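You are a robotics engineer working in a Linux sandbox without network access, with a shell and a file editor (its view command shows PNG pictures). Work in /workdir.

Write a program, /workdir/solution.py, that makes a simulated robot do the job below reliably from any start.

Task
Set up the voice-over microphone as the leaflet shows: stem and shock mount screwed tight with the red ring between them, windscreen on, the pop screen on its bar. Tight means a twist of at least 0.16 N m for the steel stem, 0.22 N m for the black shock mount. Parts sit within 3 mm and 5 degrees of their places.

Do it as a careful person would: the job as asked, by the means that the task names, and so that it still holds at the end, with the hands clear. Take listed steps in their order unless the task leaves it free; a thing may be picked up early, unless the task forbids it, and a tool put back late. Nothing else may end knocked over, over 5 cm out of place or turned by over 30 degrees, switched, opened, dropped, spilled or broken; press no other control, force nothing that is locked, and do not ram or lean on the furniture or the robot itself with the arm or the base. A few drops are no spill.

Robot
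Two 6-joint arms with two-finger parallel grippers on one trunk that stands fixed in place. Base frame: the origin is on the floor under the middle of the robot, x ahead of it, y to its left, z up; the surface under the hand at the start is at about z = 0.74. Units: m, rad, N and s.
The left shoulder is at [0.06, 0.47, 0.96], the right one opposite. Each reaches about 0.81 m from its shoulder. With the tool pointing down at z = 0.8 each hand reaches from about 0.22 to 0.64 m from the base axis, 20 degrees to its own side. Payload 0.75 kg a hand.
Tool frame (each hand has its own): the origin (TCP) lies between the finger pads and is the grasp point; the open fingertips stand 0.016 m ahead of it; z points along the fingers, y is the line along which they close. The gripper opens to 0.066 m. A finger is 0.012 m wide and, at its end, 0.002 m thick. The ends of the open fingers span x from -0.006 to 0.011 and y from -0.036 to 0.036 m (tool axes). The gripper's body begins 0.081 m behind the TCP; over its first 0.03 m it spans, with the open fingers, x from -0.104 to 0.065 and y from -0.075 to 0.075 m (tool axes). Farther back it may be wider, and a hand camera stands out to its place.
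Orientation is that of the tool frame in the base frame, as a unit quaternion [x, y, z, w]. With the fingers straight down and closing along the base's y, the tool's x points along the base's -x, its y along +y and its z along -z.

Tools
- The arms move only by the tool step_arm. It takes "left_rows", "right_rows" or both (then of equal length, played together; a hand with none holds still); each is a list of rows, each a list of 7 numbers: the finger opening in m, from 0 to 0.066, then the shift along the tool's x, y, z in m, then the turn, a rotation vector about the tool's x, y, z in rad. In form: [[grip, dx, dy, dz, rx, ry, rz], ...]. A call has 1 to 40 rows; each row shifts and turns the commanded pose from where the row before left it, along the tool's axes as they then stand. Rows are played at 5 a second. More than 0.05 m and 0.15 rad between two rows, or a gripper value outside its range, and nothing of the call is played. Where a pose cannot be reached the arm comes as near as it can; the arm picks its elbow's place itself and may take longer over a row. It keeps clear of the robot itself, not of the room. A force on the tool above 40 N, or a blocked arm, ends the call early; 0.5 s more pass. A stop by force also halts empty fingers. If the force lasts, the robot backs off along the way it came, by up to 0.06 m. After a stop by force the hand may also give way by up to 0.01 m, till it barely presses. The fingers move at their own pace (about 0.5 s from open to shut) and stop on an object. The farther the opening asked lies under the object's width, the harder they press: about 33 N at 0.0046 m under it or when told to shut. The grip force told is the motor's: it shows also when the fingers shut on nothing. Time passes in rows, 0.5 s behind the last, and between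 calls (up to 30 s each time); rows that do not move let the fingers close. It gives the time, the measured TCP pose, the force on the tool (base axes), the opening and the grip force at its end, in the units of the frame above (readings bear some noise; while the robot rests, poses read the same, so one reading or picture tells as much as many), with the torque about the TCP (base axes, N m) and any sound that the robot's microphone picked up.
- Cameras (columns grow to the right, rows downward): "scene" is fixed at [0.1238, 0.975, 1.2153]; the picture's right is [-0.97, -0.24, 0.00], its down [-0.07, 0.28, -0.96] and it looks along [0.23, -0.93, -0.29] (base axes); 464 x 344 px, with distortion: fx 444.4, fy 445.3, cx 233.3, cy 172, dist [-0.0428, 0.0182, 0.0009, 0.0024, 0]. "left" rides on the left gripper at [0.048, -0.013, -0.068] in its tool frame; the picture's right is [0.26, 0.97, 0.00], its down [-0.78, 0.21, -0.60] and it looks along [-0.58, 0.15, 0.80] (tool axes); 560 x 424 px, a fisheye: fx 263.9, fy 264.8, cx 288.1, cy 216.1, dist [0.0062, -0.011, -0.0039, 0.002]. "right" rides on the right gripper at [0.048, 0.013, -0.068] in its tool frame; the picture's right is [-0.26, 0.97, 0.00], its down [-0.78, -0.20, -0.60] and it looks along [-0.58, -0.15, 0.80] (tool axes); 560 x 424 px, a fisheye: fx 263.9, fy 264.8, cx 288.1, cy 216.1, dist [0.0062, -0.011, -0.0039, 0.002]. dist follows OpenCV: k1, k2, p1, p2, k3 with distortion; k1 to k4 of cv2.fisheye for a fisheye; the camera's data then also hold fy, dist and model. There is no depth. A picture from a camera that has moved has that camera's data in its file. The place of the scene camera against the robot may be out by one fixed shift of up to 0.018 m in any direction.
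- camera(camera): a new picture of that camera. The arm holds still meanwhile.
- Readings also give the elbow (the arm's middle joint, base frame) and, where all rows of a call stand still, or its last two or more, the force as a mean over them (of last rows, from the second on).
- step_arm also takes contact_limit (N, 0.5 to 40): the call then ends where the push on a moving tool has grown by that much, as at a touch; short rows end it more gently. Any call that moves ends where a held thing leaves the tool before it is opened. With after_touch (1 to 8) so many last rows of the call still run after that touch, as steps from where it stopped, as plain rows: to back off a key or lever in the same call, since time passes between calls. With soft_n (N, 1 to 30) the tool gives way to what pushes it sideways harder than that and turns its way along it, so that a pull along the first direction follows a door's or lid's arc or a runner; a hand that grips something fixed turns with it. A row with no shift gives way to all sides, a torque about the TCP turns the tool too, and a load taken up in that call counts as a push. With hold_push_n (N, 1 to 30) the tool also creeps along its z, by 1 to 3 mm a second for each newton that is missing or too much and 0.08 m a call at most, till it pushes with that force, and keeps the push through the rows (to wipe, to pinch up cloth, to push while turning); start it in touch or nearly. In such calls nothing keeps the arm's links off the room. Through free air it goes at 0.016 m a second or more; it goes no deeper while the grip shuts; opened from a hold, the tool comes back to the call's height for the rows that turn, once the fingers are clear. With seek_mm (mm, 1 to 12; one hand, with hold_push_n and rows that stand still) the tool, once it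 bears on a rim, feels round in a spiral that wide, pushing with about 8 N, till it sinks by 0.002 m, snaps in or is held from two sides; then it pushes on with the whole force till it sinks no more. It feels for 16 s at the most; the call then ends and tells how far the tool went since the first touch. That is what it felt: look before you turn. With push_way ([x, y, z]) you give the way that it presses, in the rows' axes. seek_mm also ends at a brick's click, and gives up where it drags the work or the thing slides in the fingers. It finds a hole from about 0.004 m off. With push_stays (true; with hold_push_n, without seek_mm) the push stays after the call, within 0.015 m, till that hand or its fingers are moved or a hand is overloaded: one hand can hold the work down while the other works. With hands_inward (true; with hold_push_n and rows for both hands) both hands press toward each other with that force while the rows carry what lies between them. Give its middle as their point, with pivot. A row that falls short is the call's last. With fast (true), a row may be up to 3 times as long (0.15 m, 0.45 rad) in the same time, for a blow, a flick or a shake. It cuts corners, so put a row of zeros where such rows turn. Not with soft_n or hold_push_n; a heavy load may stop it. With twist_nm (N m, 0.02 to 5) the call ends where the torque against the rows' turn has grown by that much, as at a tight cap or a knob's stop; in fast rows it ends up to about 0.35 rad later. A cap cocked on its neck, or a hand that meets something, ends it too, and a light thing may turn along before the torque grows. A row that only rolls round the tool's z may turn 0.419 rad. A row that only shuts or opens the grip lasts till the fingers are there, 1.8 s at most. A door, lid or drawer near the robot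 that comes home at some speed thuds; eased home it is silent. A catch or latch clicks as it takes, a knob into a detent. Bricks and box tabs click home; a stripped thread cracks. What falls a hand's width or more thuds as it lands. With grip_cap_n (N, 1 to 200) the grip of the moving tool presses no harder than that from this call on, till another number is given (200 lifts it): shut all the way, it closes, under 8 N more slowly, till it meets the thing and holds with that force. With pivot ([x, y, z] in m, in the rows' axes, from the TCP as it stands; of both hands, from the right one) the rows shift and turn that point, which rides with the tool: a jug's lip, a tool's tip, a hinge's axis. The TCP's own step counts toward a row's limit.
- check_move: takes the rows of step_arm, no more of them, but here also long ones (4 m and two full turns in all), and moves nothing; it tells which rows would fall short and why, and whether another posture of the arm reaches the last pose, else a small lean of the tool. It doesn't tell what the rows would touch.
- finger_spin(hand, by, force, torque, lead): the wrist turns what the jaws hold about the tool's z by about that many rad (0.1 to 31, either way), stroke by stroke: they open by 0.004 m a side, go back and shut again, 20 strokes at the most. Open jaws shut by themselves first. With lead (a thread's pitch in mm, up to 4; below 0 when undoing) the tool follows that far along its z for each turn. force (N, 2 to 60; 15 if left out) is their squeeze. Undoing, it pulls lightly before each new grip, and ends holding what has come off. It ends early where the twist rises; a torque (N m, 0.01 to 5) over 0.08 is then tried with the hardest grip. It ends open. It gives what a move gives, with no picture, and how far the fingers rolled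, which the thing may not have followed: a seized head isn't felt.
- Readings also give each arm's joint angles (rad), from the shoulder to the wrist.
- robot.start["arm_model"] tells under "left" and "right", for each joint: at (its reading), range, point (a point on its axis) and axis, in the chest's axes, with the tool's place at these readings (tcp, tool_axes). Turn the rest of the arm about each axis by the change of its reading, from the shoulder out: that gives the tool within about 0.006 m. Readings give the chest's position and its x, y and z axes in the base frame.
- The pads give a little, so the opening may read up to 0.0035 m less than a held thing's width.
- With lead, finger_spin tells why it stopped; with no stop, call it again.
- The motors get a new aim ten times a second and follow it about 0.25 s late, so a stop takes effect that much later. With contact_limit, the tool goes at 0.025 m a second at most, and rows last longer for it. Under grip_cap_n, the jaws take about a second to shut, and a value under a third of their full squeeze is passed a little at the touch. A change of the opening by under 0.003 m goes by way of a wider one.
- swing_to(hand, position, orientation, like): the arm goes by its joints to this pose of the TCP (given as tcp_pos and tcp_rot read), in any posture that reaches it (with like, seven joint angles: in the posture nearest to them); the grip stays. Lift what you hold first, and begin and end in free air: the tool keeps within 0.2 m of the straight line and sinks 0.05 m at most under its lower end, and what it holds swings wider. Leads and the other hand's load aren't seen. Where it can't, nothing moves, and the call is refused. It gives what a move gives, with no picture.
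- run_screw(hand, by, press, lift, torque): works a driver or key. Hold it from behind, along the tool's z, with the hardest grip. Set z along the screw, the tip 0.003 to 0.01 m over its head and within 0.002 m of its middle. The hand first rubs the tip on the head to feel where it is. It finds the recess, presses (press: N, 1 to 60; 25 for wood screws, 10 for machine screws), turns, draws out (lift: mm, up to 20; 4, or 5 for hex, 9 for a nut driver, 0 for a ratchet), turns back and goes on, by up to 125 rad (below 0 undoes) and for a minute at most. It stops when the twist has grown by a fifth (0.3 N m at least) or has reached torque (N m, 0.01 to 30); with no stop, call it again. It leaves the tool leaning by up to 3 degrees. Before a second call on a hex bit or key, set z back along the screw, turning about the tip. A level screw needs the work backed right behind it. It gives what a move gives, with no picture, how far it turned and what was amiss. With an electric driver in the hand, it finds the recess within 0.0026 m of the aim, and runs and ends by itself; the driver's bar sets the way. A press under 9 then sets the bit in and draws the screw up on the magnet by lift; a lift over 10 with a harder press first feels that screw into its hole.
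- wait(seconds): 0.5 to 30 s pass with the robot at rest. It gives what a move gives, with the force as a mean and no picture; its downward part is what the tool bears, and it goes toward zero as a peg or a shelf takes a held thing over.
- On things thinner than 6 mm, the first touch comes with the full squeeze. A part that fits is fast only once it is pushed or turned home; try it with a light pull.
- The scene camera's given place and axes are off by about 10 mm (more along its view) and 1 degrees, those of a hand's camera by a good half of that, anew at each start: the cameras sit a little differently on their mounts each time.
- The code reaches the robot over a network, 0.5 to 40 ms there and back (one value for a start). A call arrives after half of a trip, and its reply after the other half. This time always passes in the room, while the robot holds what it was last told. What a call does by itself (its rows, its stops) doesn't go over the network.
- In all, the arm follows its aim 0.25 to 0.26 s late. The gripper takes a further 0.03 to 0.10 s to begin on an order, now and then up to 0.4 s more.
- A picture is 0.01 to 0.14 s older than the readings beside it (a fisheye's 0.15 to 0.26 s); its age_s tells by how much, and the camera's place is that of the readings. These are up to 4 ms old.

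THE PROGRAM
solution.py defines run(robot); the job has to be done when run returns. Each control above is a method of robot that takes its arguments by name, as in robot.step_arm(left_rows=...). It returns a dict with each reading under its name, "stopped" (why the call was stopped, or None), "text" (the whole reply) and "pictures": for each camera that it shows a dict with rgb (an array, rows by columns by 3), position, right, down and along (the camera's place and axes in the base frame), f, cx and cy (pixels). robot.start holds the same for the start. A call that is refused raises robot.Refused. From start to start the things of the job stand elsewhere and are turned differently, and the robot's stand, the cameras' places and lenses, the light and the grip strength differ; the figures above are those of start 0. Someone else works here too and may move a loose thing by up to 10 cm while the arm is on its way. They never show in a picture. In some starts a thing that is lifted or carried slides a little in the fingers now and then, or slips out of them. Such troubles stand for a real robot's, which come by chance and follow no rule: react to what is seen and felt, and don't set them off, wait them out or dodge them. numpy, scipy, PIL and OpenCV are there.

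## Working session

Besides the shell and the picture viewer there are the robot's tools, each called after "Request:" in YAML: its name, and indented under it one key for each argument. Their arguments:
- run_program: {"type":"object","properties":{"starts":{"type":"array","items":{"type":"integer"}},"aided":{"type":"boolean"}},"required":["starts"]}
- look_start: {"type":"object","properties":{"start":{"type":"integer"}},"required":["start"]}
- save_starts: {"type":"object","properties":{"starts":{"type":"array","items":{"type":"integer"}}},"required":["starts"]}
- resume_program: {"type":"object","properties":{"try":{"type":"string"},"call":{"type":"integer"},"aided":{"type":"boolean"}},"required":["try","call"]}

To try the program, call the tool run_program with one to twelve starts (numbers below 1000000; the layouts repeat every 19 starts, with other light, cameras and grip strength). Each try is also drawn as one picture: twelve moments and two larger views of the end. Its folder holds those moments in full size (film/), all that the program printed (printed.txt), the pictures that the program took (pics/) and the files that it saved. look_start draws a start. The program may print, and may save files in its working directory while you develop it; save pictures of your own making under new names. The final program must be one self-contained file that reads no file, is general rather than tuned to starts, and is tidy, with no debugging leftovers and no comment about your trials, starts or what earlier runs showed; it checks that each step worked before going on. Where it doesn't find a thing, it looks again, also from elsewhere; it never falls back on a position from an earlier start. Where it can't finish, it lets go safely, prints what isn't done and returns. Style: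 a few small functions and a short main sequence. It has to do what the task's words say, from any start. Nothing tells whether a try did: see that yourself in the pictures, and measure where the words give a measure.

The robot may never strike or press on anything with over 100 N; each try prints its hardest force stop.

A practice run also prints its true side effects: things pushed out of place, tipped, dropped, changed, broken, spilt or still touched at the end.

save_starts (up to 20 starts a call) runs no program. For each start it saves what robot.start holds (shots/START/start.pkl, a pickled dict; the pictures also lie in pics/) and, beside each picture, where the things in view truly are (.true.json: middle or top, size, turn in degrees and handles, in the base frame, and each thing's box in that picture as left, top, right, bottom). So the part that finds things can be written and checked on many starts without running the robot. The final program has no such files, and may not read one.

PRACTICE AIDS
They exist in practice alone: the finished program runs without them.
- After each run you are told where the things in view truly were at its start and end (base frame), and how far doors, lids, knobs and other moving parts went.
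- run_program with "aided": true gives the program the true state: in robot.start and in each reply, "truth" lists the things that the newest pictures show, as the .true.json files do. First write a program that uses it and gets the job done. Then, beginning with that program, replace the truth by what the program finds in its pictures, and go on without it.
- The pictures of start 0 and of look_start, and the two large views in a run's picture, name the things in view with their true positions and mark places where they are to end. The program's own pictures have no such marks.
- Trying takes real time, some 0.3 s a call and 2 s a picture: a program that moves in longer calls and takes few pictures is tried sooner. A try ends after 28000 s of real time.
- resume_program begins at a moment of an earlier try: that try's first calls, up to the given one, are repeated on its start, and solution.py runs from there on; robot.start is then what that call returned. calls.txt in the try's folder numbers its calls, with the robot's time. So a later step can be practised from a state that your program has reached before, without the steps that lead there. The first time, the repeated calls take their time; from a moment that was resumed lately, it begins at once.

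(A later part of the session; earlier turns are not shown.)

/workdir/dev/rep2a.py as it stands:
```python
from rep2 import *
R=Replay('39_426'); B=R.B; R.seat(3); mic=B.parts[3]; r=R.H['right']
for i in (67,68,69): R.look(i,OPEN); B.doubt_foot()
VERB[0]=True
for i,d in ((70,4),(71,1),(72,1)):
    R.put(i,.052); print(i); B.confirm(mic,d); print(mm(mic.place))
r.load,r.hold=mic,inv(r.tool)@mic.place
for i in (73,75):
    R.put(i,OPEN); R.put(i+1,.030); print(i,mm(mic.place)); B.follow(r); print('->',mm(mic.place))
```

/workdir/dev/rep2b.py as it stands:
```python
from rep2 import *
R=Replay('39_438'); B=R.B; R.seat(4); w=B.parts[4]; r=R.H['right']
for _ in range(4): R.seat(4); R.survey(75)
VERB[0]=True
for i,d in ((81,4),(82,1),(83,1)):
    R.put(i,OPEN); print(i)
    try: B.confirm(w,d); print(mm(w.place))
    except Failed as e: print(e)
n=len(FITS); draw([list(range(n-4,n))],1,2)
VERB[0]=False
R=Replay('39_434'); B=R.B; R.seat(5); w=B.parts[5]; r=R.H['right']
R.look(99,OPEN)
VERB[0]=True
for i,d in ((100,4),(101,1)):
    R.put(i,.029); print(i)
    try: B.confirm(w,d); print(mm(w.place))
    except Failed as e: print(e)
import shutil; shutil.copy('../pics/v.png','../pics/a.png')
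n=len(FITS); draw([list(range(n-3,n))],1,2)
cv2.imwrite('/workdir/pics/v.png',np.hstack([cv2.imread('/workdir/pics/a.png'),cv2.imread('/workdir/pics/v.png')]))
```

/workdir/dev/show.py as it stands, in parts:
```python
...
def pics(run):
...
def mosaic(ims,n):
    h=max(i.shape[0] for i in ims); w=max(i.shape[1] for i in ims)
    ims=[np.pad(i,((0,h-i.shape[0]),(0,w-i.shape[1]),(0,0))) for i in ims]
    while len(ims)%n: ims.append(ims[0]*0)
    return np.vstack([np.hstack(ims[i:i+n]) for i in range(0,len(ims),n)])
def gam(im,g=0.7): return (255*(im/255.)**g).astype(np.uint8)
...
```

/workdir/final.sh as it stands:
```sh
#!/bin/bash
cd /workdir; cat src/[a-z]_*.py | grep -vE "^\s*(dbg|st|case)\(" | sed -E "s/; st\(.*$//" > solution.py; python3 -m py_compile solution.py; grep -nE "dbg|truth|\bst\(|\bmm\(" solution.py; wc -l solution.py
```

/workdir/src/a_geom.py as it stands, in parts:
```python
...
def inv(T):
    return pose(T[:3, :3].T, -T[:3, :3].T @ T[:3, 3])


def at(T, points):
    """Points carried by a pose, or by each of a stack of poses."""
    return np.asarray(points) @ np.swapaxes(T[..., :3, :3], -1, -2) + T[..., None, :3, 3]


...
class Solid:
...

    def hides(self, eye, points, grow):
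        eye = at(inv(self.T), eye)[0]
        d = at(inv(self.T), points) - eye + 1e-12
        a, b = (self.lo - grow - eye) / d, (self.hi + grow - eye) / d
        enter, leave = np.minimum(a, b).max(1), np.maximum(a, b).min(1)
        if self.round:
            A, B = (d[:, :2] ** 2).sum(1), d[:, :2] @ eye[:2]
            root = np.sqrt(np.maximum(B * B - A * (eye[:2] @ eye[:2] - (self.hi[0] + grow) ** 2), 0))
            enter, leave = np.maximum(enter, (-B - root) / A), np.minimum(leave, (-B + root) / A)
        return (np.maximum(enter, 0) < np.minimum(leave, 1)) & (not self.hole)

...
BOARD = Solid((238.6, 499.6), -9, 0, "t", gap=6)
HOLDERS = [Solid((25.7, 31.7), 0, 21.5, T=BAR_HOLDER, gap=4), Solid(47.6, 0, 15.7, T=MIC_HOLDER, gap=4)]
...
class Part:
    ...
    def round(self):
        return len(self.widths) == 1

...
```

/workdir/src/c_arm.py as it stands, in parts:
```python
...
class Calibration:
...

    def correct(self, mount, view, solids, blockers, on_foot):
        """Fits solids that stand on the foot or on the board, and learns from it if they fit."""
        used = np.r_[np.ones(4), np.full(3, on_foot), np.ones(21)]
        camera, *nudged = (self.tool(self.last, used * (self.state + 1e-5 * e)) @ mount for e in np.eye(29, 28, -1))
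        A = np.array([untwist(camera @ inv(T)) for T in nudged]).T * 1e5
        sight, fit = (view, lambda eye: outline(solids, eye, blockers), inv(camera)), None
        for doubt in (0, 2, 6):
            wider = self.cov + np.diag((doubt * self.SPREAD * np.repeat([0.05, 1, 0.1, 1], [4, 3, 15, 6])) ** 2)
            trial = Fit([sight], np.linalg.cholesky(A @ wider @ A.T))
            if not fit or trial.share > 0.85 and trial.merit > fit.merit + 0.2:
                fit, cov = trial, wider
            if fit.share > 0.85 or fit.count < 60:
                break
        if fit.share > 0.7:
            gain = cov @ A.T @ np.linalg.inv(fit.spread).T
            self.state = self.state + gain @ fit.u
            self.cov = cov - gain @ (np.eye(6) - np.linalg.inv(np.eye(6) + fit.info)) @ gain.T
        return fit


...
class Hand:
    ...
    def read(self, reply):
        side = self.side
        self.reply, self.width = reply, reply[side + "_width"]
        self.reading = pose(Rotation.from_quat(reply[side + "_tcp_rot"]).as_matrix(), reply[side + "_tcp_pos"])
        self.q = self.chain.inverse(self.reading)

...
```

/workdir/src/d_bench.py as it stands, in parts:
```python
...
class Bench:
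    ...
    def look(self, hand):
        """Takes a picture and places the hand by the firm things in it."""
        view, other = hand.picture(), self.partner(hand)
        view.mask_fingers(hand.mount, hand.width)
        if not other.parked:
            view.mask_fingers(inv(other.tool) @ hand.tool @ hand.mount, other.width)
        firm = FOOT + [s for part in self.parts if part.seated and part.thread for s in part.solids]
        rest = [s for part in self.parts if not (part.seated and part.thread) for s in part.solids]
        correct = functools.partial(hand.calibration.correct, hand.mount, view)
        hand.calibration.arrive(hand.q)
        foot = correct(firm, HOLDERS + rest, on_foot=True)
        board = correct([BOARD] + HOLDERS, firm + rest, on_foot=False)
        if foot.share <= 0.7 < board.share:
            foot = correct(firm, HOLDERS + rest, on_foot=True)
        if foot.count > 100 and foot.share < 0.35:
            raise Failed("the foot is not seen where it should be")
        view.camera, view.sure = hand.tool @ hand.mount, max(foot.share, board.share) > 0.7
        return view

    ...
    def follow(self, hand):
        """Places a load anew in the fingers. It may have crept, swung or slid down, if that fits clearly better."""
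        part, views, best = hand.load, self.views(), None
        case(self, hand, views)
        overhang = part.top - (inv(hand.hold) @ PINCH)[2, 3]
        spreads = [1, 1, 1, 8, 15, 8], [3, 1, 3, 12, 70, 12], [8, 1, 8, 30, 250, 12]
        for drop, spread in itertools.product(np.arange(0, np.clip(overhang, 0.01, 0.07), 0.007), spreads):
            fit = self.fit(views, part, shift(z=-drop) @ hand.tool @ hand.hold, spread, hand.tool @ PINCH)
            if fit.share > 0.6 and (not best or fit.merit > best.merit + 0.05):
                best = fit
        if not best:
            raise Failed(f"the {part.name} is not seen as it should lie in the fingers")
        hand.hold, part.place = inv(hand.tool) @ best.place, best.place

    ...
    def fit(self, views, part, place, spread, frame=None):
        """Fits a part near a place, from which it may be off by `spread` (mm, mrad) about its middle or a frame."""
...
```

```bash
cd /workdir; python - <<'E'
def sub(f,a,b):
    s=open(f).read(); assert s.count(a)==1,(f,a); open(f,'w').write(s.replace(a,b))
sub('src/a_geom.py','''    def hides(self, eye, points, grow):
        eye = at(inv(self.T), eye)[0]
        d = at(inv(self.T), points) - eye + 1e-12
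        a, b = (self.lo - grow - eye) / d, (self.hi + grow - eye) / d
''','''    def hides(self, eye, points, grow):
        """Which points lie behind it, if it is shrunk a little, or grown a little and over its cap."""
        eye, hi = at(inv(self.T), eye)[0], self.hi + [0, 0, self.dome * (grow > 0)]
        d = at(inv(self.T), points) - eye + 1e-12
        a, b = (self.lo - grow - eye) / d, (hi + grow - eye) / d
''')
sub('src/c_arm.py','''    def correct(self, mount, view, solids, blockers, on_foot):
        """Fits solids that stand on the foot or on the board, and learns from it if they fit."""
''','''    def correct(self, mount, view, solids, blockers, on_foot, doubts=(0, 2, 6)):
        """Fits solids that stand on the foot or on the board, with growing doubt, and learns from it if they fit."""
''')
sub('src/c_arm.py',"        for doubt in (0, 2, 6):\n","        for doubt in doubts:\n")
sub('src/c_arm.py',"                fit, cov = trial, wider\n","                fit, cov = trial, wider\n                fit.expected = fit.share > 0.7 and not doubt\n")
sub('src/d_bench.py','''        board = correct([BOARD] + HOLDERS, firm + rest, on_foot=False)
''','''        board = correct([BOARD] + HOLDERS, firm + rest, on_foot=False, doubts=(0,) if foot.expected else (0, 2, 6))
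''')
E
cd dev; OMP_NUM_THREADS=1 python rep2b.py | head -16; cat > fol6.py <<'E'
from fol2 import *
N=[c for c in R if not c['run'].startswith('032')]
M=lambda h:(h['share']*h['n']+(h['merit']-h['share'])*(h['n']+10))/(h['n']+30)
def mk(loss):
  def f(c):
    b=None
    for h in c['H']:
        if h['share']>.6 and (not b or M(h)>M(b)+.05 and h['share']>b['share']-loss): b=h
    return b
  return f
print(len(N))
for loss in (1,.2,.15,.1,.05,0):
    f=mk(loss); s=''
    for fake in (0,1):
        B=[(c,f(c)) for c in N if c['fake']==fake]; acc=[(c,h) for c,h in B if h]
        s+=f" | rej {len(B)-len(acc):2d} bad {sum(h['bad']>1 for c,h in acc):2d} vbad {sum(h['bad']>2 for c,h in acc):2d} mean {np.mean([min(h['bad'],2) for c,h in acc]):.3f}"
    print(loss,s)
f=mk(1)
near=sorted(((M(x)-M(f(c)),x['share']-f(c)['share'],c['run'],c['pic'],c['name'][:4]) for c in N if not c['fake'] and f(c) and f(c)['bad']<2 for x in c['H'] if x['bad']>2.5 and x['share']>.6),reverse=True)[:20]
print([(round(float(a),2),round(float(s),2),*b) for a,s,*b in near])
E
OMP_NUM_THREADS=1 python fol6.py | tail -9; grep -E " p5 " ../runs/028_start256/dbg.txt | cut -c1-150;  grep -E " p2 " ../runs/036_start247/dbg.txt | cut -c1-150
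```

```text
81
   #0 correct share 0.88 n 374 m 1.24 |u| 1.1 [-0.2  0.9  0.7 -0.3  0.6 -0.2]
   #1 correct share 0.92 n 194 m 1.29 |u| 1.4 [-0.  -0.6  0.1  0.   0.1 -1.3]
   #2 fit share 1.00 n 111 m 1.34 |u| 0.2 [0.1 0.1 0.  0.  0.  0.3]
[  37.6 -202.     0.     0.     0.     0.1]
82
   #3 correct share 0.88 n 335 m 1.18 |u| 0.9 [-0.1 -0.3  0.2  0.5  1.1  0.1]
   #4 correct share 0.97 n 150 m 1.33 |u| 0.6 [ 0.   0.2  0.  -0.  -0.2  0. ]
   #5 fit share 0.93 n 111 m 1.17 |u| 0.7 [-0.1  0.2 -0.1  0.   0.   0.1]
[  37.5 -201.8   -0.1    0.     0.     0.1]
83
   #6 correct share 0.89 n 220 m 1.11 |u| 0.8 [ 0.2 -0.1  0.5  0.6 -0.  -0.2]
   #7 correct share 0.78 n 49 m 0.76 |u| 0.6 [-0.1  0.1  0.   0.6  0.4 -0. ]
   #8 fit share 0.94 n 107 m 1.20 |u| 0.3 [-0.  -0.1  0.1  0.   0.   0.1]
[  37.5 -201.9   -0.     0.     0.     0.1]
100
864
1  | rej  1 bad  9 vbad  1 mean 0.383 | rej  0 bad 20 vbad  7 mean 0.422
0.2  | rej  1 bad  9 vbad  1 mean 0.383 | rej  0 bad 20 vbad  7 mean 0.422
0.15  | rej  1 bad  9 vbad  1 mean 0.383 | rej  0 bad 20 vbad  7 mean 0.422
0.1  | rej  1 bad  9 vbad  1 mean 0.383 | rej  0 bad 20 vbad  7 mean 0.422
0.05  | rej  1 bad  9 vbad  1 mean 0.383 | rej  0 bad 20 vbad  7 mean 0.422
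0  | rej  1 bad 10 vbad  1 mean 0.382 | rej  0 bad 20 vbad  7 mean 0.422
[(0.02, 0.05, '035_405', 111, 'bar'), (0.01, 0.04, '035_405', 111, 'bar'), (-0.01, -0.22, '031_304', 73, 'micr'), (-0.04, -0.28, '031_304', 73, 'micr'), (-0.04, -0.02, '031_371', 120, 'bar'), (-0.05, -0.28, '031_304', 73, 'micr'), (-0.06, -0.03, '028_248', 94, 'bar'), (-0.06, -0.24, '031_304', 73, 'micr'), (-0.06, -0.04, '035_405', 111, 'bar'), (-0.07, -0.04, '028_248', 94, 'bar'), (-0.08, -0.08, '028_257', 58, 'shoc'), (-0.08, 0.04, '035_405', 103, 'bar'), (-0.08, -0.05, '033_317', 90, 'bar'), (-0.09, -0.21, '028_255', 67, 'micr'), (-0.09, -0.03, '030_333', 100, 'bar'), (-0.09, -0.3, '031_304', 73, 'micr'), (-0.1, -0.06, '028_248', 94, 'bar'), (-0.1, -0.23, '028_255', 67, 'micr'), (-0.1, -0.26, '028_255', 67, 'micr'), (-0.1, -0.23, '028_255', 67, 'micr')]
[21 p5 28s]   fit correct: share 0.76 n 110 m 1.28 |u| 1.1 d [ 33.7   5.4   8.   32.5 -17.4 -21.1]
[21 p5 28s]   fit correct: share 0.77 n 111 m 1.29 |u| 1.1 d [ 33.7   5.4   8.   32.7 -17.6 -21. ]
[21 p5 28s]   fit correct: share 0.77 n 111 m 1.29 |u| 1.0 d [ 34.2   5.8   7.4  33.2 -17.  -20.8]
[21 p5 28s]   fit correct: share 0.49 n 247 m 0.70 |u| 1.4 d [  4.6   1.9  -5.9 -15.5  -1.3   4.9]
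[21 p5 28s]   fit correct: share 0.50 n 247 m 0.75 |u| 3.6 d [  4.5   2.  -14.7 -66.4 -19.1  12.6]
[21 p5 28s]   fit correct: share 0.96 n 278 m 1.57 |u| 1.9 d [-34.6   1.4  -2.    3.5  10.7   4.8]
[21 p5 28s] travel right 0.85 [ -84.71 -199.52  282.27] [-116.5  -463.81  331.36] [-116.5  -463.81  331.36]
[22 p5 31s] travel left 0.66 [-116.18  418.6   331.12] [-44.52 126.19 220.  ] [-44.52 126.19 220.  ]
[11 p2 13s]   fit correct: share 0.54 n 304 m 0.83 |u| 1.9 d [-46.9  -3.5  10.6   4.  -24.4 -16.8]
[11 p2 13s]   fit correct: share 0.55 n 304 m 0.83 |u| 1.9 d [-46.9  -3.4  10.6   4.2 -24.  -16.9]
[11 p2 13s]   fit correct: share 0.98 n 218 m 1.48 |u| 1.3 d [  4.1 -11.8 -15.7  43.5  -5.5 -21.6]
[11 p2 13s]   fit correct: share 0.99 n 223 m 1.41 |u| 3.5 d [ -0.1   0.7   0.7  26.  -13.2   3.6]
[11 p2 13s] travel left 0.87 [-89.03 176.23 285.26] [-113.74  532.35  330.8 ] [-113.74  532.35  330.8 ]
```

```bash
cd /workdir; python - <<'E'
def sub(f,a,b):
    s=open(f).read(); assert s.count(a)==1,(f,a); open(f,'w').write(s.replace(a,b))
sub('src/c_arm.py',"fit.expected = fit.share > 0.7 and not doubt","fit.expected = fit.share > 0.8 and not doubt")
sub('src/d_bench.py',"            if fit.share > 0.6 and (not best or fit.merit > best.merit + 0.05):\n","            if fit.share > 0.6 and (not best or fit.merit > best.merit + 0.05 and fit.share > best.share - 0.1):\n")
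E
cd dev; OMP_NUM_THREADS=1 python rep2b.py | grep -v "#"; OMP_NUM_THREADS=1 python rep2a.py | grep -v "#"; cd ..; ./final.sh; awk 'length>120' solution.py; python -m pyflakes solution.py 2>&1 | head; diff keep/solution39.py solution.py; rm -rf keep/src40; cp -r src keep/src40; cp solution.py keep/solution40.py
```

```text
81
[  37.6 -202.     0.     0.     0.     0.1]
82
[  37.5 -201.8   -0.1    0.     0.     0.1]
83
[  37.5 -201.9   -0.     0.     0.     0.1]
100
[ -70.9 -109.5    1.2    0.6   -0.1   -0.2]
101
[ -70.6 -109.8    0.9    0.6   -0.1   -0.2]
70
[  60.4 -115.7    0.1    0.     0.    -0.1]
71
[  60.6 -115.7    0.3    0.     0.    -0.1]
72
[  60.2 -115.6    0.5    0.     0.    -0.1]
73 [ 29.1   2.2 174.7   0.1   0.3  -0. ]
-> [ 29.7   2.8 175.7   0.6  -0.1   0. ]
75 [ 31.4   1.7 112.8   0.7  -0.6  -0. ]
-> [ 31.    1.  113.1   0.4  -0.4   0. ]
1233 solution.py
python3.13: No module named pyflakes
131c131,132
<         eye = at(inv(self.T), eye)[0]
---
>         """Which points lie behind it, if it is shrunk a little, or grown a little and over its cap."""
>         eye, hi = at(inv(self.T), eye)[0], self.hi + [0, 0, self.dome * (grow > 0)]
133c134
<         a, b = (self.lo - grow - eye) / d, (self.hi + grow - eye) / d
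---
>         a, b = (self.lo - grow - eye) / d, (hi + grow - eye) / d
487,488c488,489
<     def correct(self, mount, view, solids, blockers, on_foot):
<         """Fits solids that stand on the foot or on the board, and learns from it if they fit."""
---
>     def correct(self, mount, view, solids, blockers, on_foot, doubts=(0, 2, 6)):
>         """Fits solids that stand on the foot or on the board, with growing doubt, and learns from it if they fit."""
493c494
<         for doubt in (0, 2, 6):
---
>         for doubt in doubts:
497a499
>                 fit.expected = fit.share > 0.8 and not doubt
649c651
<         board = correct([BOARD] + HOLDERS, firm + rest, on_foot=False)
---
>         board = correct([BOARD] + HOLDERS, firm + rest, on_foot=False, doubts=(0,) if foot.expected else (0, 2, 6))
667c669
<             if fit.share > 0.6 and (not best or fit.merit > best.merit + 0.05):
---
>             if fit.share > 0.6 and (not best or fit.merit > best.merit + 0.05 and fit.share > best.share - 0.1):
```

Request:
run_program:
  starts: [435,436,437,439,440,441,442,445,448,453,457,476]

```text
start 435: the program ran to its end; ended at 1000 s after 838 calls; force stops 0; side effects: none; picture: runs/041_start435/film.png
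truly, at the start (base frame, m): red damper ring middle [0.395, 0.16, 0.755], turned -90.0 degrees; silver microphone middle [0.525, -0.145, 0.814], turned -90.0 degrees; blue windscreen middle [0.497, -0.236, 0.778], turned 45.0 degrees; flat steel bar middle [0.395, -0.14, 0.824], turned -90.0 degrees; round pop screen middle [0.405, -0.215, 0.806], turned -90.0 degrees; steel stem middle [0.408, 0.07, 0.789], turned -148.0 degrees; black shock mount middle [0.51, 0.12, 0.77], turned -90.0 degrees; microphone foot middle [0.465, -0.03, 0.764], turned -90.0 degrees; microphone parts board middle [0.465, -0.03, 0.755], turned -90.0 degrees
truly, at the end (base frame, m): red damper ring middle [0.496, -0.031, 0.835], turned -60.0 degrees; silver microphone middle [0.496, -0.031, 0.926], turned -106.0 degrees; blue windscreen middle [0.496, -0.03, 0.984], turned -54.0 degrees; flat steel bar middle [0.423, -0.03, 0.83], turned -90.0 degrees; round pop screen middle [0.423, -0.031, 0.944], turned -90.0 degrees; steel stem middle [0.495, -0.031, 0.81], turned 31.0 degrees; black shock mount middle [0.495, -0.031, 0.862], turned 85.0 degrees; silver sleeve middle [0.545, 0.545, 0.792], turned -90.0 degrees; black thumb nut middle [0.545, 0.485, 0.757], turned -90.0 degrees; silver sleeve middle [0.545, 0.6, 0.792], turned -90.0 degrees; black thumb nut middle [0.665, 0.485, 0.757], turned -90.0 degrees
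The stem is fitted.
The ring is fitted.
The shock mount is fitted.
The microphone is fitted.
Trouble: the windscreen is no longer where it was.
The windscreen is fitted.
The bar is fitted.
The pop screen is fitted.
The microphone is set up.

start 436: the program ran to its end; ended at 1110 s after 910 calls; force stops 0; side effects: none; picture: runs/041_start436/film.png
truly, at the start (base frame, m): red damper ring middle [0.457, 0.129, 0.755], turned -79.0 degrees; silver microphone middle [0.575, -0.145, 0.814], turned -90.0 degrees; blue windscreen middle [0.565, -0.225, 0.778], turned -90.0 degrees; flat steel bar middle [0.445, -0.14, 0.824], turned -90.0 degrees; round pop screen middle [0.455, -0.215, 0.806], turned -90.0 degrees; steel stem middle [0.445, 0.08, 0.789], turned -90.0 degrees; black shock mount middle [0.56, 0.12, 0.77], turned -90.0 degrees; microphone foot middle [0.515, -0.03, 0.764], turned -90.0 degrees; microphone parts board middle [0.515, -0.03, 0.755], turned -90.0 degrees
truly, at the end (base frame, m): red damper ring middle [0.544, -0.032, 0.835], turned -50.0 degrees; silver microphone middle [0.544, -0.033, 0.926], turned -106.0 degrees; blue windscreen middle [0.544, -0.033, 0.984], turned -120.0 degrees; flat steel bar middle [0.472, -0.031, 0.83], turned -92.0 degrees; round pop screen middle [0.472, -0.031, 0.944], turned -91.0 degrees; steel stem middle [0.544, -0.033, 0.81], turned 88.0 degrees; black shock mount middle [0.544, -0.033, 0.862], turned 88.0 degrees; silver sleeve middle [0.595, 0.545, 0.792], turned -90.0 degrees; black thumb nut middle [0.595, 0.485, 0.757], turned -90.0 degrees; silver sleeve middle [0.595, 0.6, 0.792], turned -90.0 degrees; silver sleeve middle [0.66, 0.545, 0.792], turned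 -90.0 degrees; silver sleeve middle [0.66, 0.6, 0.792], turned -90.0 degrees
The stem is fitted.
The ring is fitted.
Trouble: the shock mount is not seen as it should lie in the fingers.
The shock mount is fitted.
The microphone is fitted.
The windscreen is fitted.
The bar is fitted.
The pop screen is fitted.
The microphone is set up.

start 437: the program ran to its end; ended at 984 s after 808 calls; force stops 0; side effects: none; picture: runs/041_start437/film.png
truly, at the start (base frame, m): red damper ring middle [0.41, 0.129, 0.755], turned 51.0 degrees; silver microphone middle [0.525, -0.195, 0.814], turned -90.0 degrees; blue windscreen middle [0.515, -0.275, 0.778], turned -90.0 degrees; flat steel bar middle [0.395, -0.19, 0.824], turned -90.0 degrees; round pop screen middle [0.405, -0.265, 0.806], turned -90.0 degrees; steel stem middle [0.395, 0.03, 0.789], turned -90.0 degrees; black shock mount middle [0.51, 0.07, 0.77], turned -90.0 degrees; microphone foot middle [0.465, -0.08, 0.764], turned -90.0 degrees; microphone parts board middle [0.465, -0.08, 0.755], turned -90.0 degrees
truly, at the end (base frame, m): red damper ring middle [0.495, -0.085, 0.835], turned -2.0 degrees; silver microphone middle [0.495, -0.084, 0.926], turned -91.0 degrees; blue windscreen middle [0.496, -0.084, 0.984], turned -120.0 degrees; flat steel bar middle [0.423, -0.081, 0.83], turned -93.0 degrees; round pop screen middle [0.423, -0.082, 0.944], turned -93.0 degrees; steel stem middle [0.495, -0.084, 0.81], turned 88.0 degrees; black shock mount middle [0.495, -0.084, 0.862], turned 95.0 degrees; silver sleeve middle [0.545, 0.495, 0.792], turned -90.0 degrees; silver sleeve middle [0.545, 0.55, 0.792], turned -90.0 degrees; black thumb nut middle [0.545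, 0.435, 0.757], turned -90.0 degrees; silver sleeve middle [0.61, 0.55, 0.792], turned -90.0 degrees; black thumb nut middle [0.605, 0.435, 0.757], turned -90.0 degrees
The stem is fitted.
The ring is fitted.
The shock mount is fitted.
The microphone is fitted.
The windscreen is fitted.
The bar is fitted.
The pop screen is fitted.
The microphone is set up.

start 439: the program ran to its end; ended at 963 s after 788 calls; force stops 0; side effects: none; picture: runs/041_start439/film.png
truly, at the start (base frame, m): red damper ring middle [0.295, 0.16, 0.755], turned -90.0 degrees; silver microphone middle [0.425, -0.145, 0.814], turned -90.0 degrees; blue windscreen middle [0.415, -0.225, 0.778], turned -90.0 degrees; flat steel bar middle [0.295, -0.14, 0.824], turned -90.0 degrees; round pop screen middle [0.305, -0.215, 0.806], turned -90.0 degrees; steel stem middle [0.295, 0.08, 0.789], turned -90.0 degrees; black shock mount middle [0.41, 0.12, 0.77], turned -90.0 degrees; microphone foot middle [0.365, -0.03, 0.764], turned -90.0 degrees; microphone parts board middle [0.365, -0.03, 0.755], turned -90.0 degrees; microphone leaflet middle [0.649, -0.093, 0.873], turned -92.0 degrees; black thumb nut middle [0.445, 0.485, 0.757], turned -90.0 degrees
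truly, at the end (base frame, m): red damper ring middle [0.398, -0.026, 0.835], turned -41.0 degrees; silver microphone middle [0.399, -0.026, 0.926], turned -89.0 degrees; blue windscreen middle [0.399, -0.026, 0.984], turned -106.0 degrees; flat steel bar middle [0.326, -0.027, 0.83], turned -90.0 degrees; round pop screen middle [0.327, -0.027, 0.944], turned -90.0 degrees; steel stem middle [0.399, -0.026, 0.81], turned 75.0 degrees; black shock mount middle [0.399, -0.026, 0.862], turned 75.0 degrees; silver sleeve middle [0.445, 0.545, 0.792], turned -90.0 degrees; black thumb nut middle [0.445, 0.485, 0.757], turned -90.0 degrees; silver sleeve middle [0.445, 0.6, 0.792], turned -90.0 degrees; black thumb nut middle [0.505, 0.485, 0.757], turned -90.0 degrees; black thumb nut middle [0.565, 0.485, 0.757], turned -90.0 degrees; white dust filter middle [0.625, 0.535, 0.802], turned -90.0 degrees; black fan cassette middle [0.625, 0.595, 0.798], turned -90.0 degrees
The stem is fitted.
The ring is fitted.
The shock mount is fitted.
The microphone is fitted.
The windscreen is fitted.
The bar is fitted.
The pop screen is fitted.
The microphone is set up.

start 440: the program ran to its end; ended at 1097 s after 906 calls; force stops 0; side effects: none; picture: runs/041_start440/film.png
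truly, at the start (base frame, m): red damper ring middle [0.34, 0.139, 0.755], turned 19.0 degrees; silver microphone middle [0.475, -0.145, 0.814], turned -90.0 degrees; blue windscreen middle [0.465, -0.225, 0.778], turned -90.0 degrees; flat steel bar middle [0.345, -0.14, 0.824], turned -90.0 degrees; round pop screen middle [0.355, -0.215, 0.806], turned -90.0 degrees; steel stem middle [0.345, 0.08, 0.789], turned -90.0 degrees; black shock mount middle [0.471, 0.108, 0.77], turned 6.0 degrees; microphone foot middle [0.415, -0.03, 0.764], turned -90.0 degrees; microphone parts board middle [0.415, -0.03, 0.755], turned -90.0 degrees; microphone leaflet middle [0.657, -0.077, 0.873], turned -90.0 degrees
truly, at the end (base frame, m): red damper ring middle [0.445, -0.031, 0.835], turned 1.0 degrees; silver microphone middle [0.445, -0.031, 0.926], turned -91.0 degrees; blue windscreen middle [0.446, -0.032, 0.984], turned -106.0 degrees; flat steel bar middle [0.373, -0.03, 0.83], turned -91.0 degrees; round pop screen middle [0.373, -0.031, 0.944], turned -91.0 degrees; steel stem middle [0.445, -0.032, 0.81], turned 74.0 degrees; black shock mount middle [0.445, -0.032, 0.862], turned 178.0 degrees
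The stem is fitted.
The ring is fitted.
The shock mount is fitted.
The microphone is fitted.
The windscreen is fitted.
The bar is fitted.
Trouble: the pop screen is not seen on its seat.
The pop screen is fitted.
The microphone is set up.

start 441: the program ran to its end; ended at 1014 s after 850 calls; force stops 0; side effects: none; picture: runs/041_start441/film.png
truly, at the start (base frame, m): red damper ring middle [0.445, 0.21, 0.755], turned -90.0 degrees; silver microphone middle [0.575, -0.095, 0.814], turned -90.0 degrees; blue windscreen middle [0.576, -0.168, 0.778], turned 74.0 degrees; flat steel bar middle [0.445, -0.09, 0.824], turned -90.0 degrees; round pop screen middle [0.455, -0.165, 0.806], turned -90.0 degrees; steel stem middle [0.445, 0.13, 0.789], turned -90.0 degrees; black shock mount middle [0.56, 0.17, 0.77], turned -90.0 degrees; microphone foot middle [0.515, 0.02, 0.764], turned -90.0 degrees; microphone parts board middle [0.515, 0.02, 0.755], turned -90.0 degrees
truly, at the end (base frame, m): red damper ring middle [0.546, 0.024, 0.835], turned -64.0 degrees; silver microphone middle [0.546, 0.025, 0.926], turned -106.0 degrees; blue windscreen middle [0.546, 0.024, 0.984], turned 46.0 degrees; flat steel bar middle [0.473, 0.023, 0.83], turned -89.0 degrees; round pop screen middle [0.474, 0.023, 0.944], turned -89.0 degrees; steel stem middle [0.546, 0.024, 0.81], turned 121.0 degrees; black shock mount middle [0.546, 0.024, 0.862], turned 101.0 degrees; silver sleeve middle [0.595, 0.595, 0.792], turned -90.0 degrees; black thumb nut middle [0.595, 0.535, 0.757], turned -90.0 degrees; silver sleeve middle [0.66, 0.595, 0.792], turned -90.0 degrees; black thumb nut middle [0.655, 0.535, 0.757], turned -90.0 degrees
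The stem is fitted.
The ring is fitted.
The shock mount is fitted.
The microphone is fitted.
The windscreen is fitted.
The bar is fitted.
The pop screen is fitted.
The microphone is set up.

start 442: the program ran to its end; ended at 1136 s after 876 calls; force stops 0; side effects: none; picture: runs/041_start442/film.png
truly, at the start (base frame, m): red damper ring middle [0.412, 0.219, 0.755], turned -108.0 degrees; silver microphone middle [0.525, -0.095, 0.814], turned -90.0 degrees; blue windscreen middle [0.534, -0.172, 0.778], turned 38.0 degrees; flat steel bar middle [0.395, -0.09, 0.824], turned -90.0 degrees; round pop screen middle [0.405, -0.165, 0.806], turned -90.0 degrees; steel stem middle [0.395, 0.13, 0.789], turned -90.0 degrees; black shock mount middle [0.51, 0.17, 0.77], turned -90.0 degrees; microphone foot middle [0.465, 0.02, 0.764], turned -90.0 degrees; microphone parts board middle [0.465, 0.02, 0.755], turned -90.0 degrees
truly, at the end (base frame, m): red damper ring middle [0.497, 0.021, 0.835], turned -78.0 degrees; silver microphone middle [0.496, 0.021, 0.926], turned -123.0 degrees; blue windscreen middle [0.496, 0.022, 0.984], turned -4.0 degrees; flat steel bar middle [0.424, 0.021, 0.83], turned -90.0 degrees; round pop screen middle [0.424, 0.021, 0.944], turned -90.0 degrees; steel stem middle [0.496, 0.021, 0.81], turned 90.0 degrees; black shock mount middle [0.496, 0.021, 0.862], turned 86.0 degrees
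The stem is fitted.
The ring is fitted.
The shock mount is fitted.
The microphone is fitted.
Trouble: the windscreen is no longer where it was.
The windscreen is fitted.
The bar is fitted.
Trouble: the pop screen is not seen on its seat.
The pop screen is fitted.
The microphone is set up.

start 445: the program ran to its end; ended at 938 s after 758 calls; force stops 0; side effects: none; picture: runs/041_start445/film.png
truly, at the start (base frame, m): red damper ring middle [0.308, 0.09, 0.755], turned -9.0 degrees; silver microphone middle [0.425, -0.195, 0.814], turned -90.0 degrees; blue windscreen middle [0.434, -0.263, 0.778], turned -70.0 degrees; flat steel bar middle [0.295, -0.19, 0.824], turned -90.0 degrees; round pop screen middle [0.305, -0.265, 0.806], turned -90.0 degrees; steel stem middle [0.31, 0.013, 0.789], turned 96.0 degrees; black shock mount middle [0.41, 0.07, 0.77], turned -90.0 degrees; microphone foot middle [0.365, -0.08, 0.764], turned -90.0 degrees; microphone parts board middle [0.365, -0.08, 0.755], turned -90.0 degrees; microphone leaflet middle [0.65, -0.142, 0.873], turned -92.0 degrees
truly, at the end (base frame, m): red damper ring middle [0.398, -0.077, 0.835], turned -9.0 degrees; silver microphone middle [0.398, -0.077, 0.926], turned -90.0 degrees; blue windscreen middle [0.399, -0.077, 0.984], turned -65.0 degrees; flat steel bar middle [0.325, -0.077, 0.83], turned -90.0 degrees; round pop screen middle [0.325, -0.077, 0.944], turned -90.0 degrees; steel stem middle [0.397, -0.077, 0.81], turned -83.0 degrees; black shock mount middle [0.397, -0.077, 0.862], turned 57.0 degrees; silver sleeve middle [0.445, 0.495, 0.792], turned -90.0 degrees; silver sleeve middle [0.445, 0.55, 0.792], turned -90.0 degrees; silver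 sleeve middle [0.51, 0.495, 0.792], turned -90.0 degrees; black thumb nut middle [0.445, 0.435, 0.757], turned -90.0 degrees; silver sleeve middle [0.51, 0.55, 0.792], turned -90.0 degrees; black thumb nut middle [0.505, 0.435, 0.757], turned -90.0 degrees; black thumb nut middle [0.565, 0.435, 0.757], turned -90.0 degrees; white dust filter middle [0.625, 0.485, 0.802], turned -90.0 degrees; black fan cassette middle [0.625, 0.545, 0.798], turned -90.0 degrees
The stem is fitted.
The ring is fitted.
The shock mount is fitted.
The microphone is fitted.
The windscreen is fitted.
The bar is fitted.
The pop screen is fitted.
The microphone is set up.

start 448: the program ran to its end; ended at 1066 s after 966 calls; force stops 0; side effects: none; picture: runs/041_start448/film.png
truly, at the start (base frame, m): red damper ring middle [0.305, 0.048, 0.755], turned -118.0 degrees; silver microphone middle [0.425, -0.245, 0.814], turned -90.0 degrees; blue windscreen middle [0.415, -0.325, 0.778], turned -90.0 degrees; flat steel bar middle [0.295, -0.24, 0.824], turned -90.0 degrees; round pop screen middle [0.305, -0.315, 0.806], turned -90.0 degrees; steel stem middle [0.315, -0.034, 0.789], turned -73.0 degrees; black shock mount middle [0.41, 0.02, 0.77], turned -90.0 degrees; microphone foot middle [0.365, -0.13, 0.764], turned -90.0 degrees; microphone parts board middle [0.365, -0.13, 0.755], turned -90.0 degrees; microphone leaflet middle [0.689, -0.215, 0.873], turned -92.0 degrees; black thumb nut middle [0.445, 0.385, 0.757], turned -90.0 degrees
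truly, at the end (base frame, m): red damper ring middle [0.398, -0.129, 0.835], turned -106.0 degrees; silver microphone middle [0.399, -0.128, 0.926], turned -90.0 degrees; blue windscreen middle [0.399, -0.128, 0.984], turned -88.0 degrees; flat steel bar middle [0.326, -0.127, 0.83], turned -91.0 degrees; round pop screen middle [0.327, -0.127, 0.944], turned -91.0 degrees; steel stem middle [0.398, -0.128, 0.81], turned 106.0 degrees; black shock mount middle [0.398, -0.128, 0.862], turned 55.0 degrees; microphone foot middle [0.368, -0.128, 0.764], turned -91.0 degrees
The stem is fitted.
The ring is fitted.
The shock mount is fitted.
The microphone is fitted.
The windscreen is fitted.
The bar is fitted.
The pop screen is fitted.
The microphone is set up.

start 453: the program ran to its end; ended at 1094 s after 895 calls; force stops 0; side effects: none; picture: runs/041_start453/film.png
truly, at the start (base frame, m): red damper ring middle [0.395, 0.16, 0.755], turned -90.0 degrees; silver microphone middle [0.525, -0.145, 0.814], turned -90.0 degrees; blue windscreen middle [0.513, -0.206, 0.778], turned 170.0 degrees; flat steel bar middle [0.395, -0.14, 0.824], turned -90.0 degrees; round pop screen middle [0.405, -0.215, 0.806], turned -90.0 degrees; steel stem middle [0.395, 0.08, 0.789], turned -90.0 degrees; black shock mount middle [0.51, 0.12, 0.77], turned -90.0 degrees; microphone foot middle [0.465, -0.03, 0.764], turned -90.0 degrees; microphone parts board middle [0.465, -0.03, 0.755], turned -90.0 degrees
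truly, at the end (base frame, m): red damper ring middle [0.496, -0.031, 0.835], turned -64.0 degrees; silver microphone middle [0.496, -0.031, 0.926], turned -90.0 degrees; blue windscreen middle [0.496, -0.031, 0.984], turned 125.0 degrees; flat steel bar middle [0.423, -0.03, 0.83], turned -91.0 degrees; round pop screen middle [0.423, -0.03, 0.944], turned -91.0 degrees; steel stem middle [0.495, -0.031, 0.81], turned 89.0 degrees; black shock mount middle [0.495, -0.031, 0.862], turned 81.0 degrees
The stem is fitted.
The ring is fitted.
The shock mount is fitted.
The microphone is fitted.
The windscreen is fitted.
Trouble: the bar is not seen on its seat.
The bar is fitted.
The pop screen is fitted.
The microphone is set up.

start 457: the program ran to its end; ended at 1017 s after 841 calls; force stops 0; side effects: none; picture: runs/041_start457/film.png
truly, at the start (base frame, m): red damper ring middle [0.282, 0.179, 0.755], turned 94.0 degrees; silver microphone middle [0.425, -0.095, 0.814], turned -90.0 degrees; blue windscreen middle [0.415, -0.175, 0.778], turned -90.0 degrees; flat steel bar middle [0.295, -0.09, 0.824], turned -90.0 degrees; round pop screen middle [0.305, -0.165, 0.806], turned -90.0 degrees; steel stem middle [0.295, 0.13, 0.789], turned -90.0 degrees; black shock mount middle [0.41, 0.17, 0.77], turned -90.0 degrees; microphone foot middle [0.365, 0.02, 0.764], turned -90.0 degrees; microphone parts board middle [0.365, 0.02, 0.755], turned -90.0 degrees; microphone leaflet middle [0.605, -0.043, 0.873], turned -89.0 degrees
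truly, at the end (base frame, m): red damper ring middle [0.396, 0.02, 0.835], turned 94.0 degrees; silver microphone middle [0.397, 0.02, 0.926], turned -76.0 degrees; blue windscreen middle [0.397, 0.021, 0.984], turned -120.0 degrees; flat steel bar middle [0.324, 0.02, 0.83], turned -90.0 degrees; round pop screen middle [0.324, 0.02, 0.944], turned -90.0 degrees; steel stem middle [0.396, 0.02, 0.81], turned 90.0 degrees; black shock mount middle [0.396, 0.02, 0.862], turned 71.0 degrees; silver sleeve middle [0.445, 0.595, 0.792], turned -90.0 degrees; black thumb nut middle [0.445, 0.535, 0.757], turned -90.0 degrees; silver sleeve middle [0.51, 0.595, 0.792], turned -90.0 degrees; silver sleeve middle [0.445, 0.65, 0.792], turned -90.0 degrees; silver sleeve middle [0.51, 0.65, 0.792], turned -90.0 degrees; black thumb nut middle [0.565, 0.535, 0.757], turned -90.0 degrees; white dust filter middle [0.625, 0.585, 0.802], turned -90.0 degrees; black fan cassette middle [0.625, 0.645, 0.798], turned -90.0 degrees
Trouble: the stem is not seen on its seat.
The stem is fitted.
The ring is fitted.
The shock mount is fitted.
The microphone is fitted.
The windscreen is fitted.
The bar is fitted.
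The pop screen is fitted.
The microphone is set up.

start 476: the program ran to its end; ended at 963 s after 790 calls; force stops 0; side effects: none; picture: runs/041_start476/film.png
truly, at the start (base frame, m): red damper ring middle [0.282, 0.179, 0.755], turned 94.0 degrees; silver microphone middle [0.425, -0.095, 0.814], turned -90.0 degrees; blue windscreen middle [0.415, -0.175, 0.778], turned -90.0 degrees; flat steel bar middle [0.295, -0.09, 0.824], turned -90.0 degrees; round pop screen middle [0.305, -0.165, 0.806], turned -90.0 degrees; steel stem middle [0.295, 0.13, 0.789], turned -90.0 degrees; black shock mount middle [0.41, 0.17, 0.77], turned -90.0 degrees; microphone foot middle [0.365, 0.02, 0.764], turned -90.0 degrees; microphone parts board middle [0.365, 0.02, 0.755], turned -90.0 degrees; microphone leaflet middle [0.605, -0.043, 0.873], turned -89.0 degrees
truly, at the end (base frame, m): red damper ring middle [0.396, 0.022, 0.835], turned 96.0 degrees; silver microphone middle [0.397, 0.022, 0.926], turned -76.0 degrees; blue windscreen middle [0.397, 0.021, 0.984], turned -119.0 degrees; flat steel bar middle [0.324, 0.021, 0.83], turned -90.0 degrees; round pop screen middle [0.325, 0.021, 0.944], turned -90.0 degrees; steel stem middle [0.397, 0.021, 0.81], turned 72.0 degrees; black shock mount middle [0.397, 0.021, 0.862], turned 13.0 degrees; black thumb nut middle [0.565, 0.535, 0.757], turned -90.0 degrees; white dust filter middle [0.625, 0.585, 0.802], turned -90.0 degrees; black thumb nut middle [0.625, 0.535, 0.757], turned -90.0 degrees
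The stem is fitted.
The ring is fitted.
The shock mount is fitted.
The microphone is fitted.
The windscreen is fitted.
The bar is fitted.
The pop screen is fitted.
The microphone is set up.
```

```bash
cd /workdir; cmp solution.py keep/solution40.py && echo same; grep -nE "open\(|pickle|truth|dbg|imwrite|start [0-9]|trial[s ] " solution.py; grep -n "#" solution.py; cd dev; python - <<'E'
import show,cv2,numpy as np
ims=[]
for r in ('41_435','41_442','41_436','41_457'):
    P=show.pics(r); s=''.join(p[1][0] for p in P)
    n=[int(p[0].split('_')[0]) for p in P]
    ks=[i for i in range(13,len(P)-6) if s[i:i+6]=='lllrrr' and n[i+5]-n[i]<20 and n[i]-n[i-1]>6]
    print(r,ks)
    k=ks[0]
    for i in ((9,k-1,k+3) if r in('41_435','41_442') else (k-2,k-1,k+2)):
        im=show.gam(P[i][2]['rgb'][::-1,::-1,::-1]).copy(); cv2.putText(im,f'{r} {P[i][0]}',(5,16),0,0.5,(0,255,255),1); ims.append(im)
cv2.imwrite('/workdir/pics/v.png',show.mosaic(ims,3))
E
```

```text
same
21:# ---------------------------------------------------------------- poses
75:# ---------------------------------------------------------------- shapes
165:CLEARINGS = shift(-0.010, 0.090), shift(-0.060, 0.195)    # places on the board without pegs or holders
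182:    widths: tuple           # between the fingers: one if it is round, else two
183:    height: float           # at which the fingers take it
184:    seat: np.ndarray        # where it is to end
185:    depth: float            # how far it slides down to its seat
186:    thread: float = 0.0     # how much of that depth is screwed
187:    torque: float = 0.0     # at which its thread is tight
188:    knurl: float = 0.0      # the height at which the fingers turn it
189:    deeper: float = 0.0     # how much farther than usual the fingers reach past it
190:    lying: tuple = ((0, 90),)   # the turns about x and y, in degrees, in which it lies when it has fallen over
249:# ---------------------------------------------------------------- pictures
253:# One finger in the tool's frame, in mm from its pad: sharp edges, and slices (x0, x1, y0, y1, z).
404:# ---------------------------------------------------------------- arms
610:# ---------------------------------------------------------------- what is where
757:# ---------------------------------------------------------------- ways
759:# The gripper behind its fingers, as balls (x, y, z, radius) in the tool's frame.
830:    if part.troubles > 1:   # so that a grasp that keeps failing is not chosen each time
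906:# ---------------------------------------------------------------- skills
908:PITCH = 0.00125     # of both threads
909:STRIDE = 15         # degrees between the poses of a screwing stroke
1196:# ---------------------------------------------------------------- the job
41_435 [82]
41_442 [85, 120]
41_436 [55]
41_457 [32]
```

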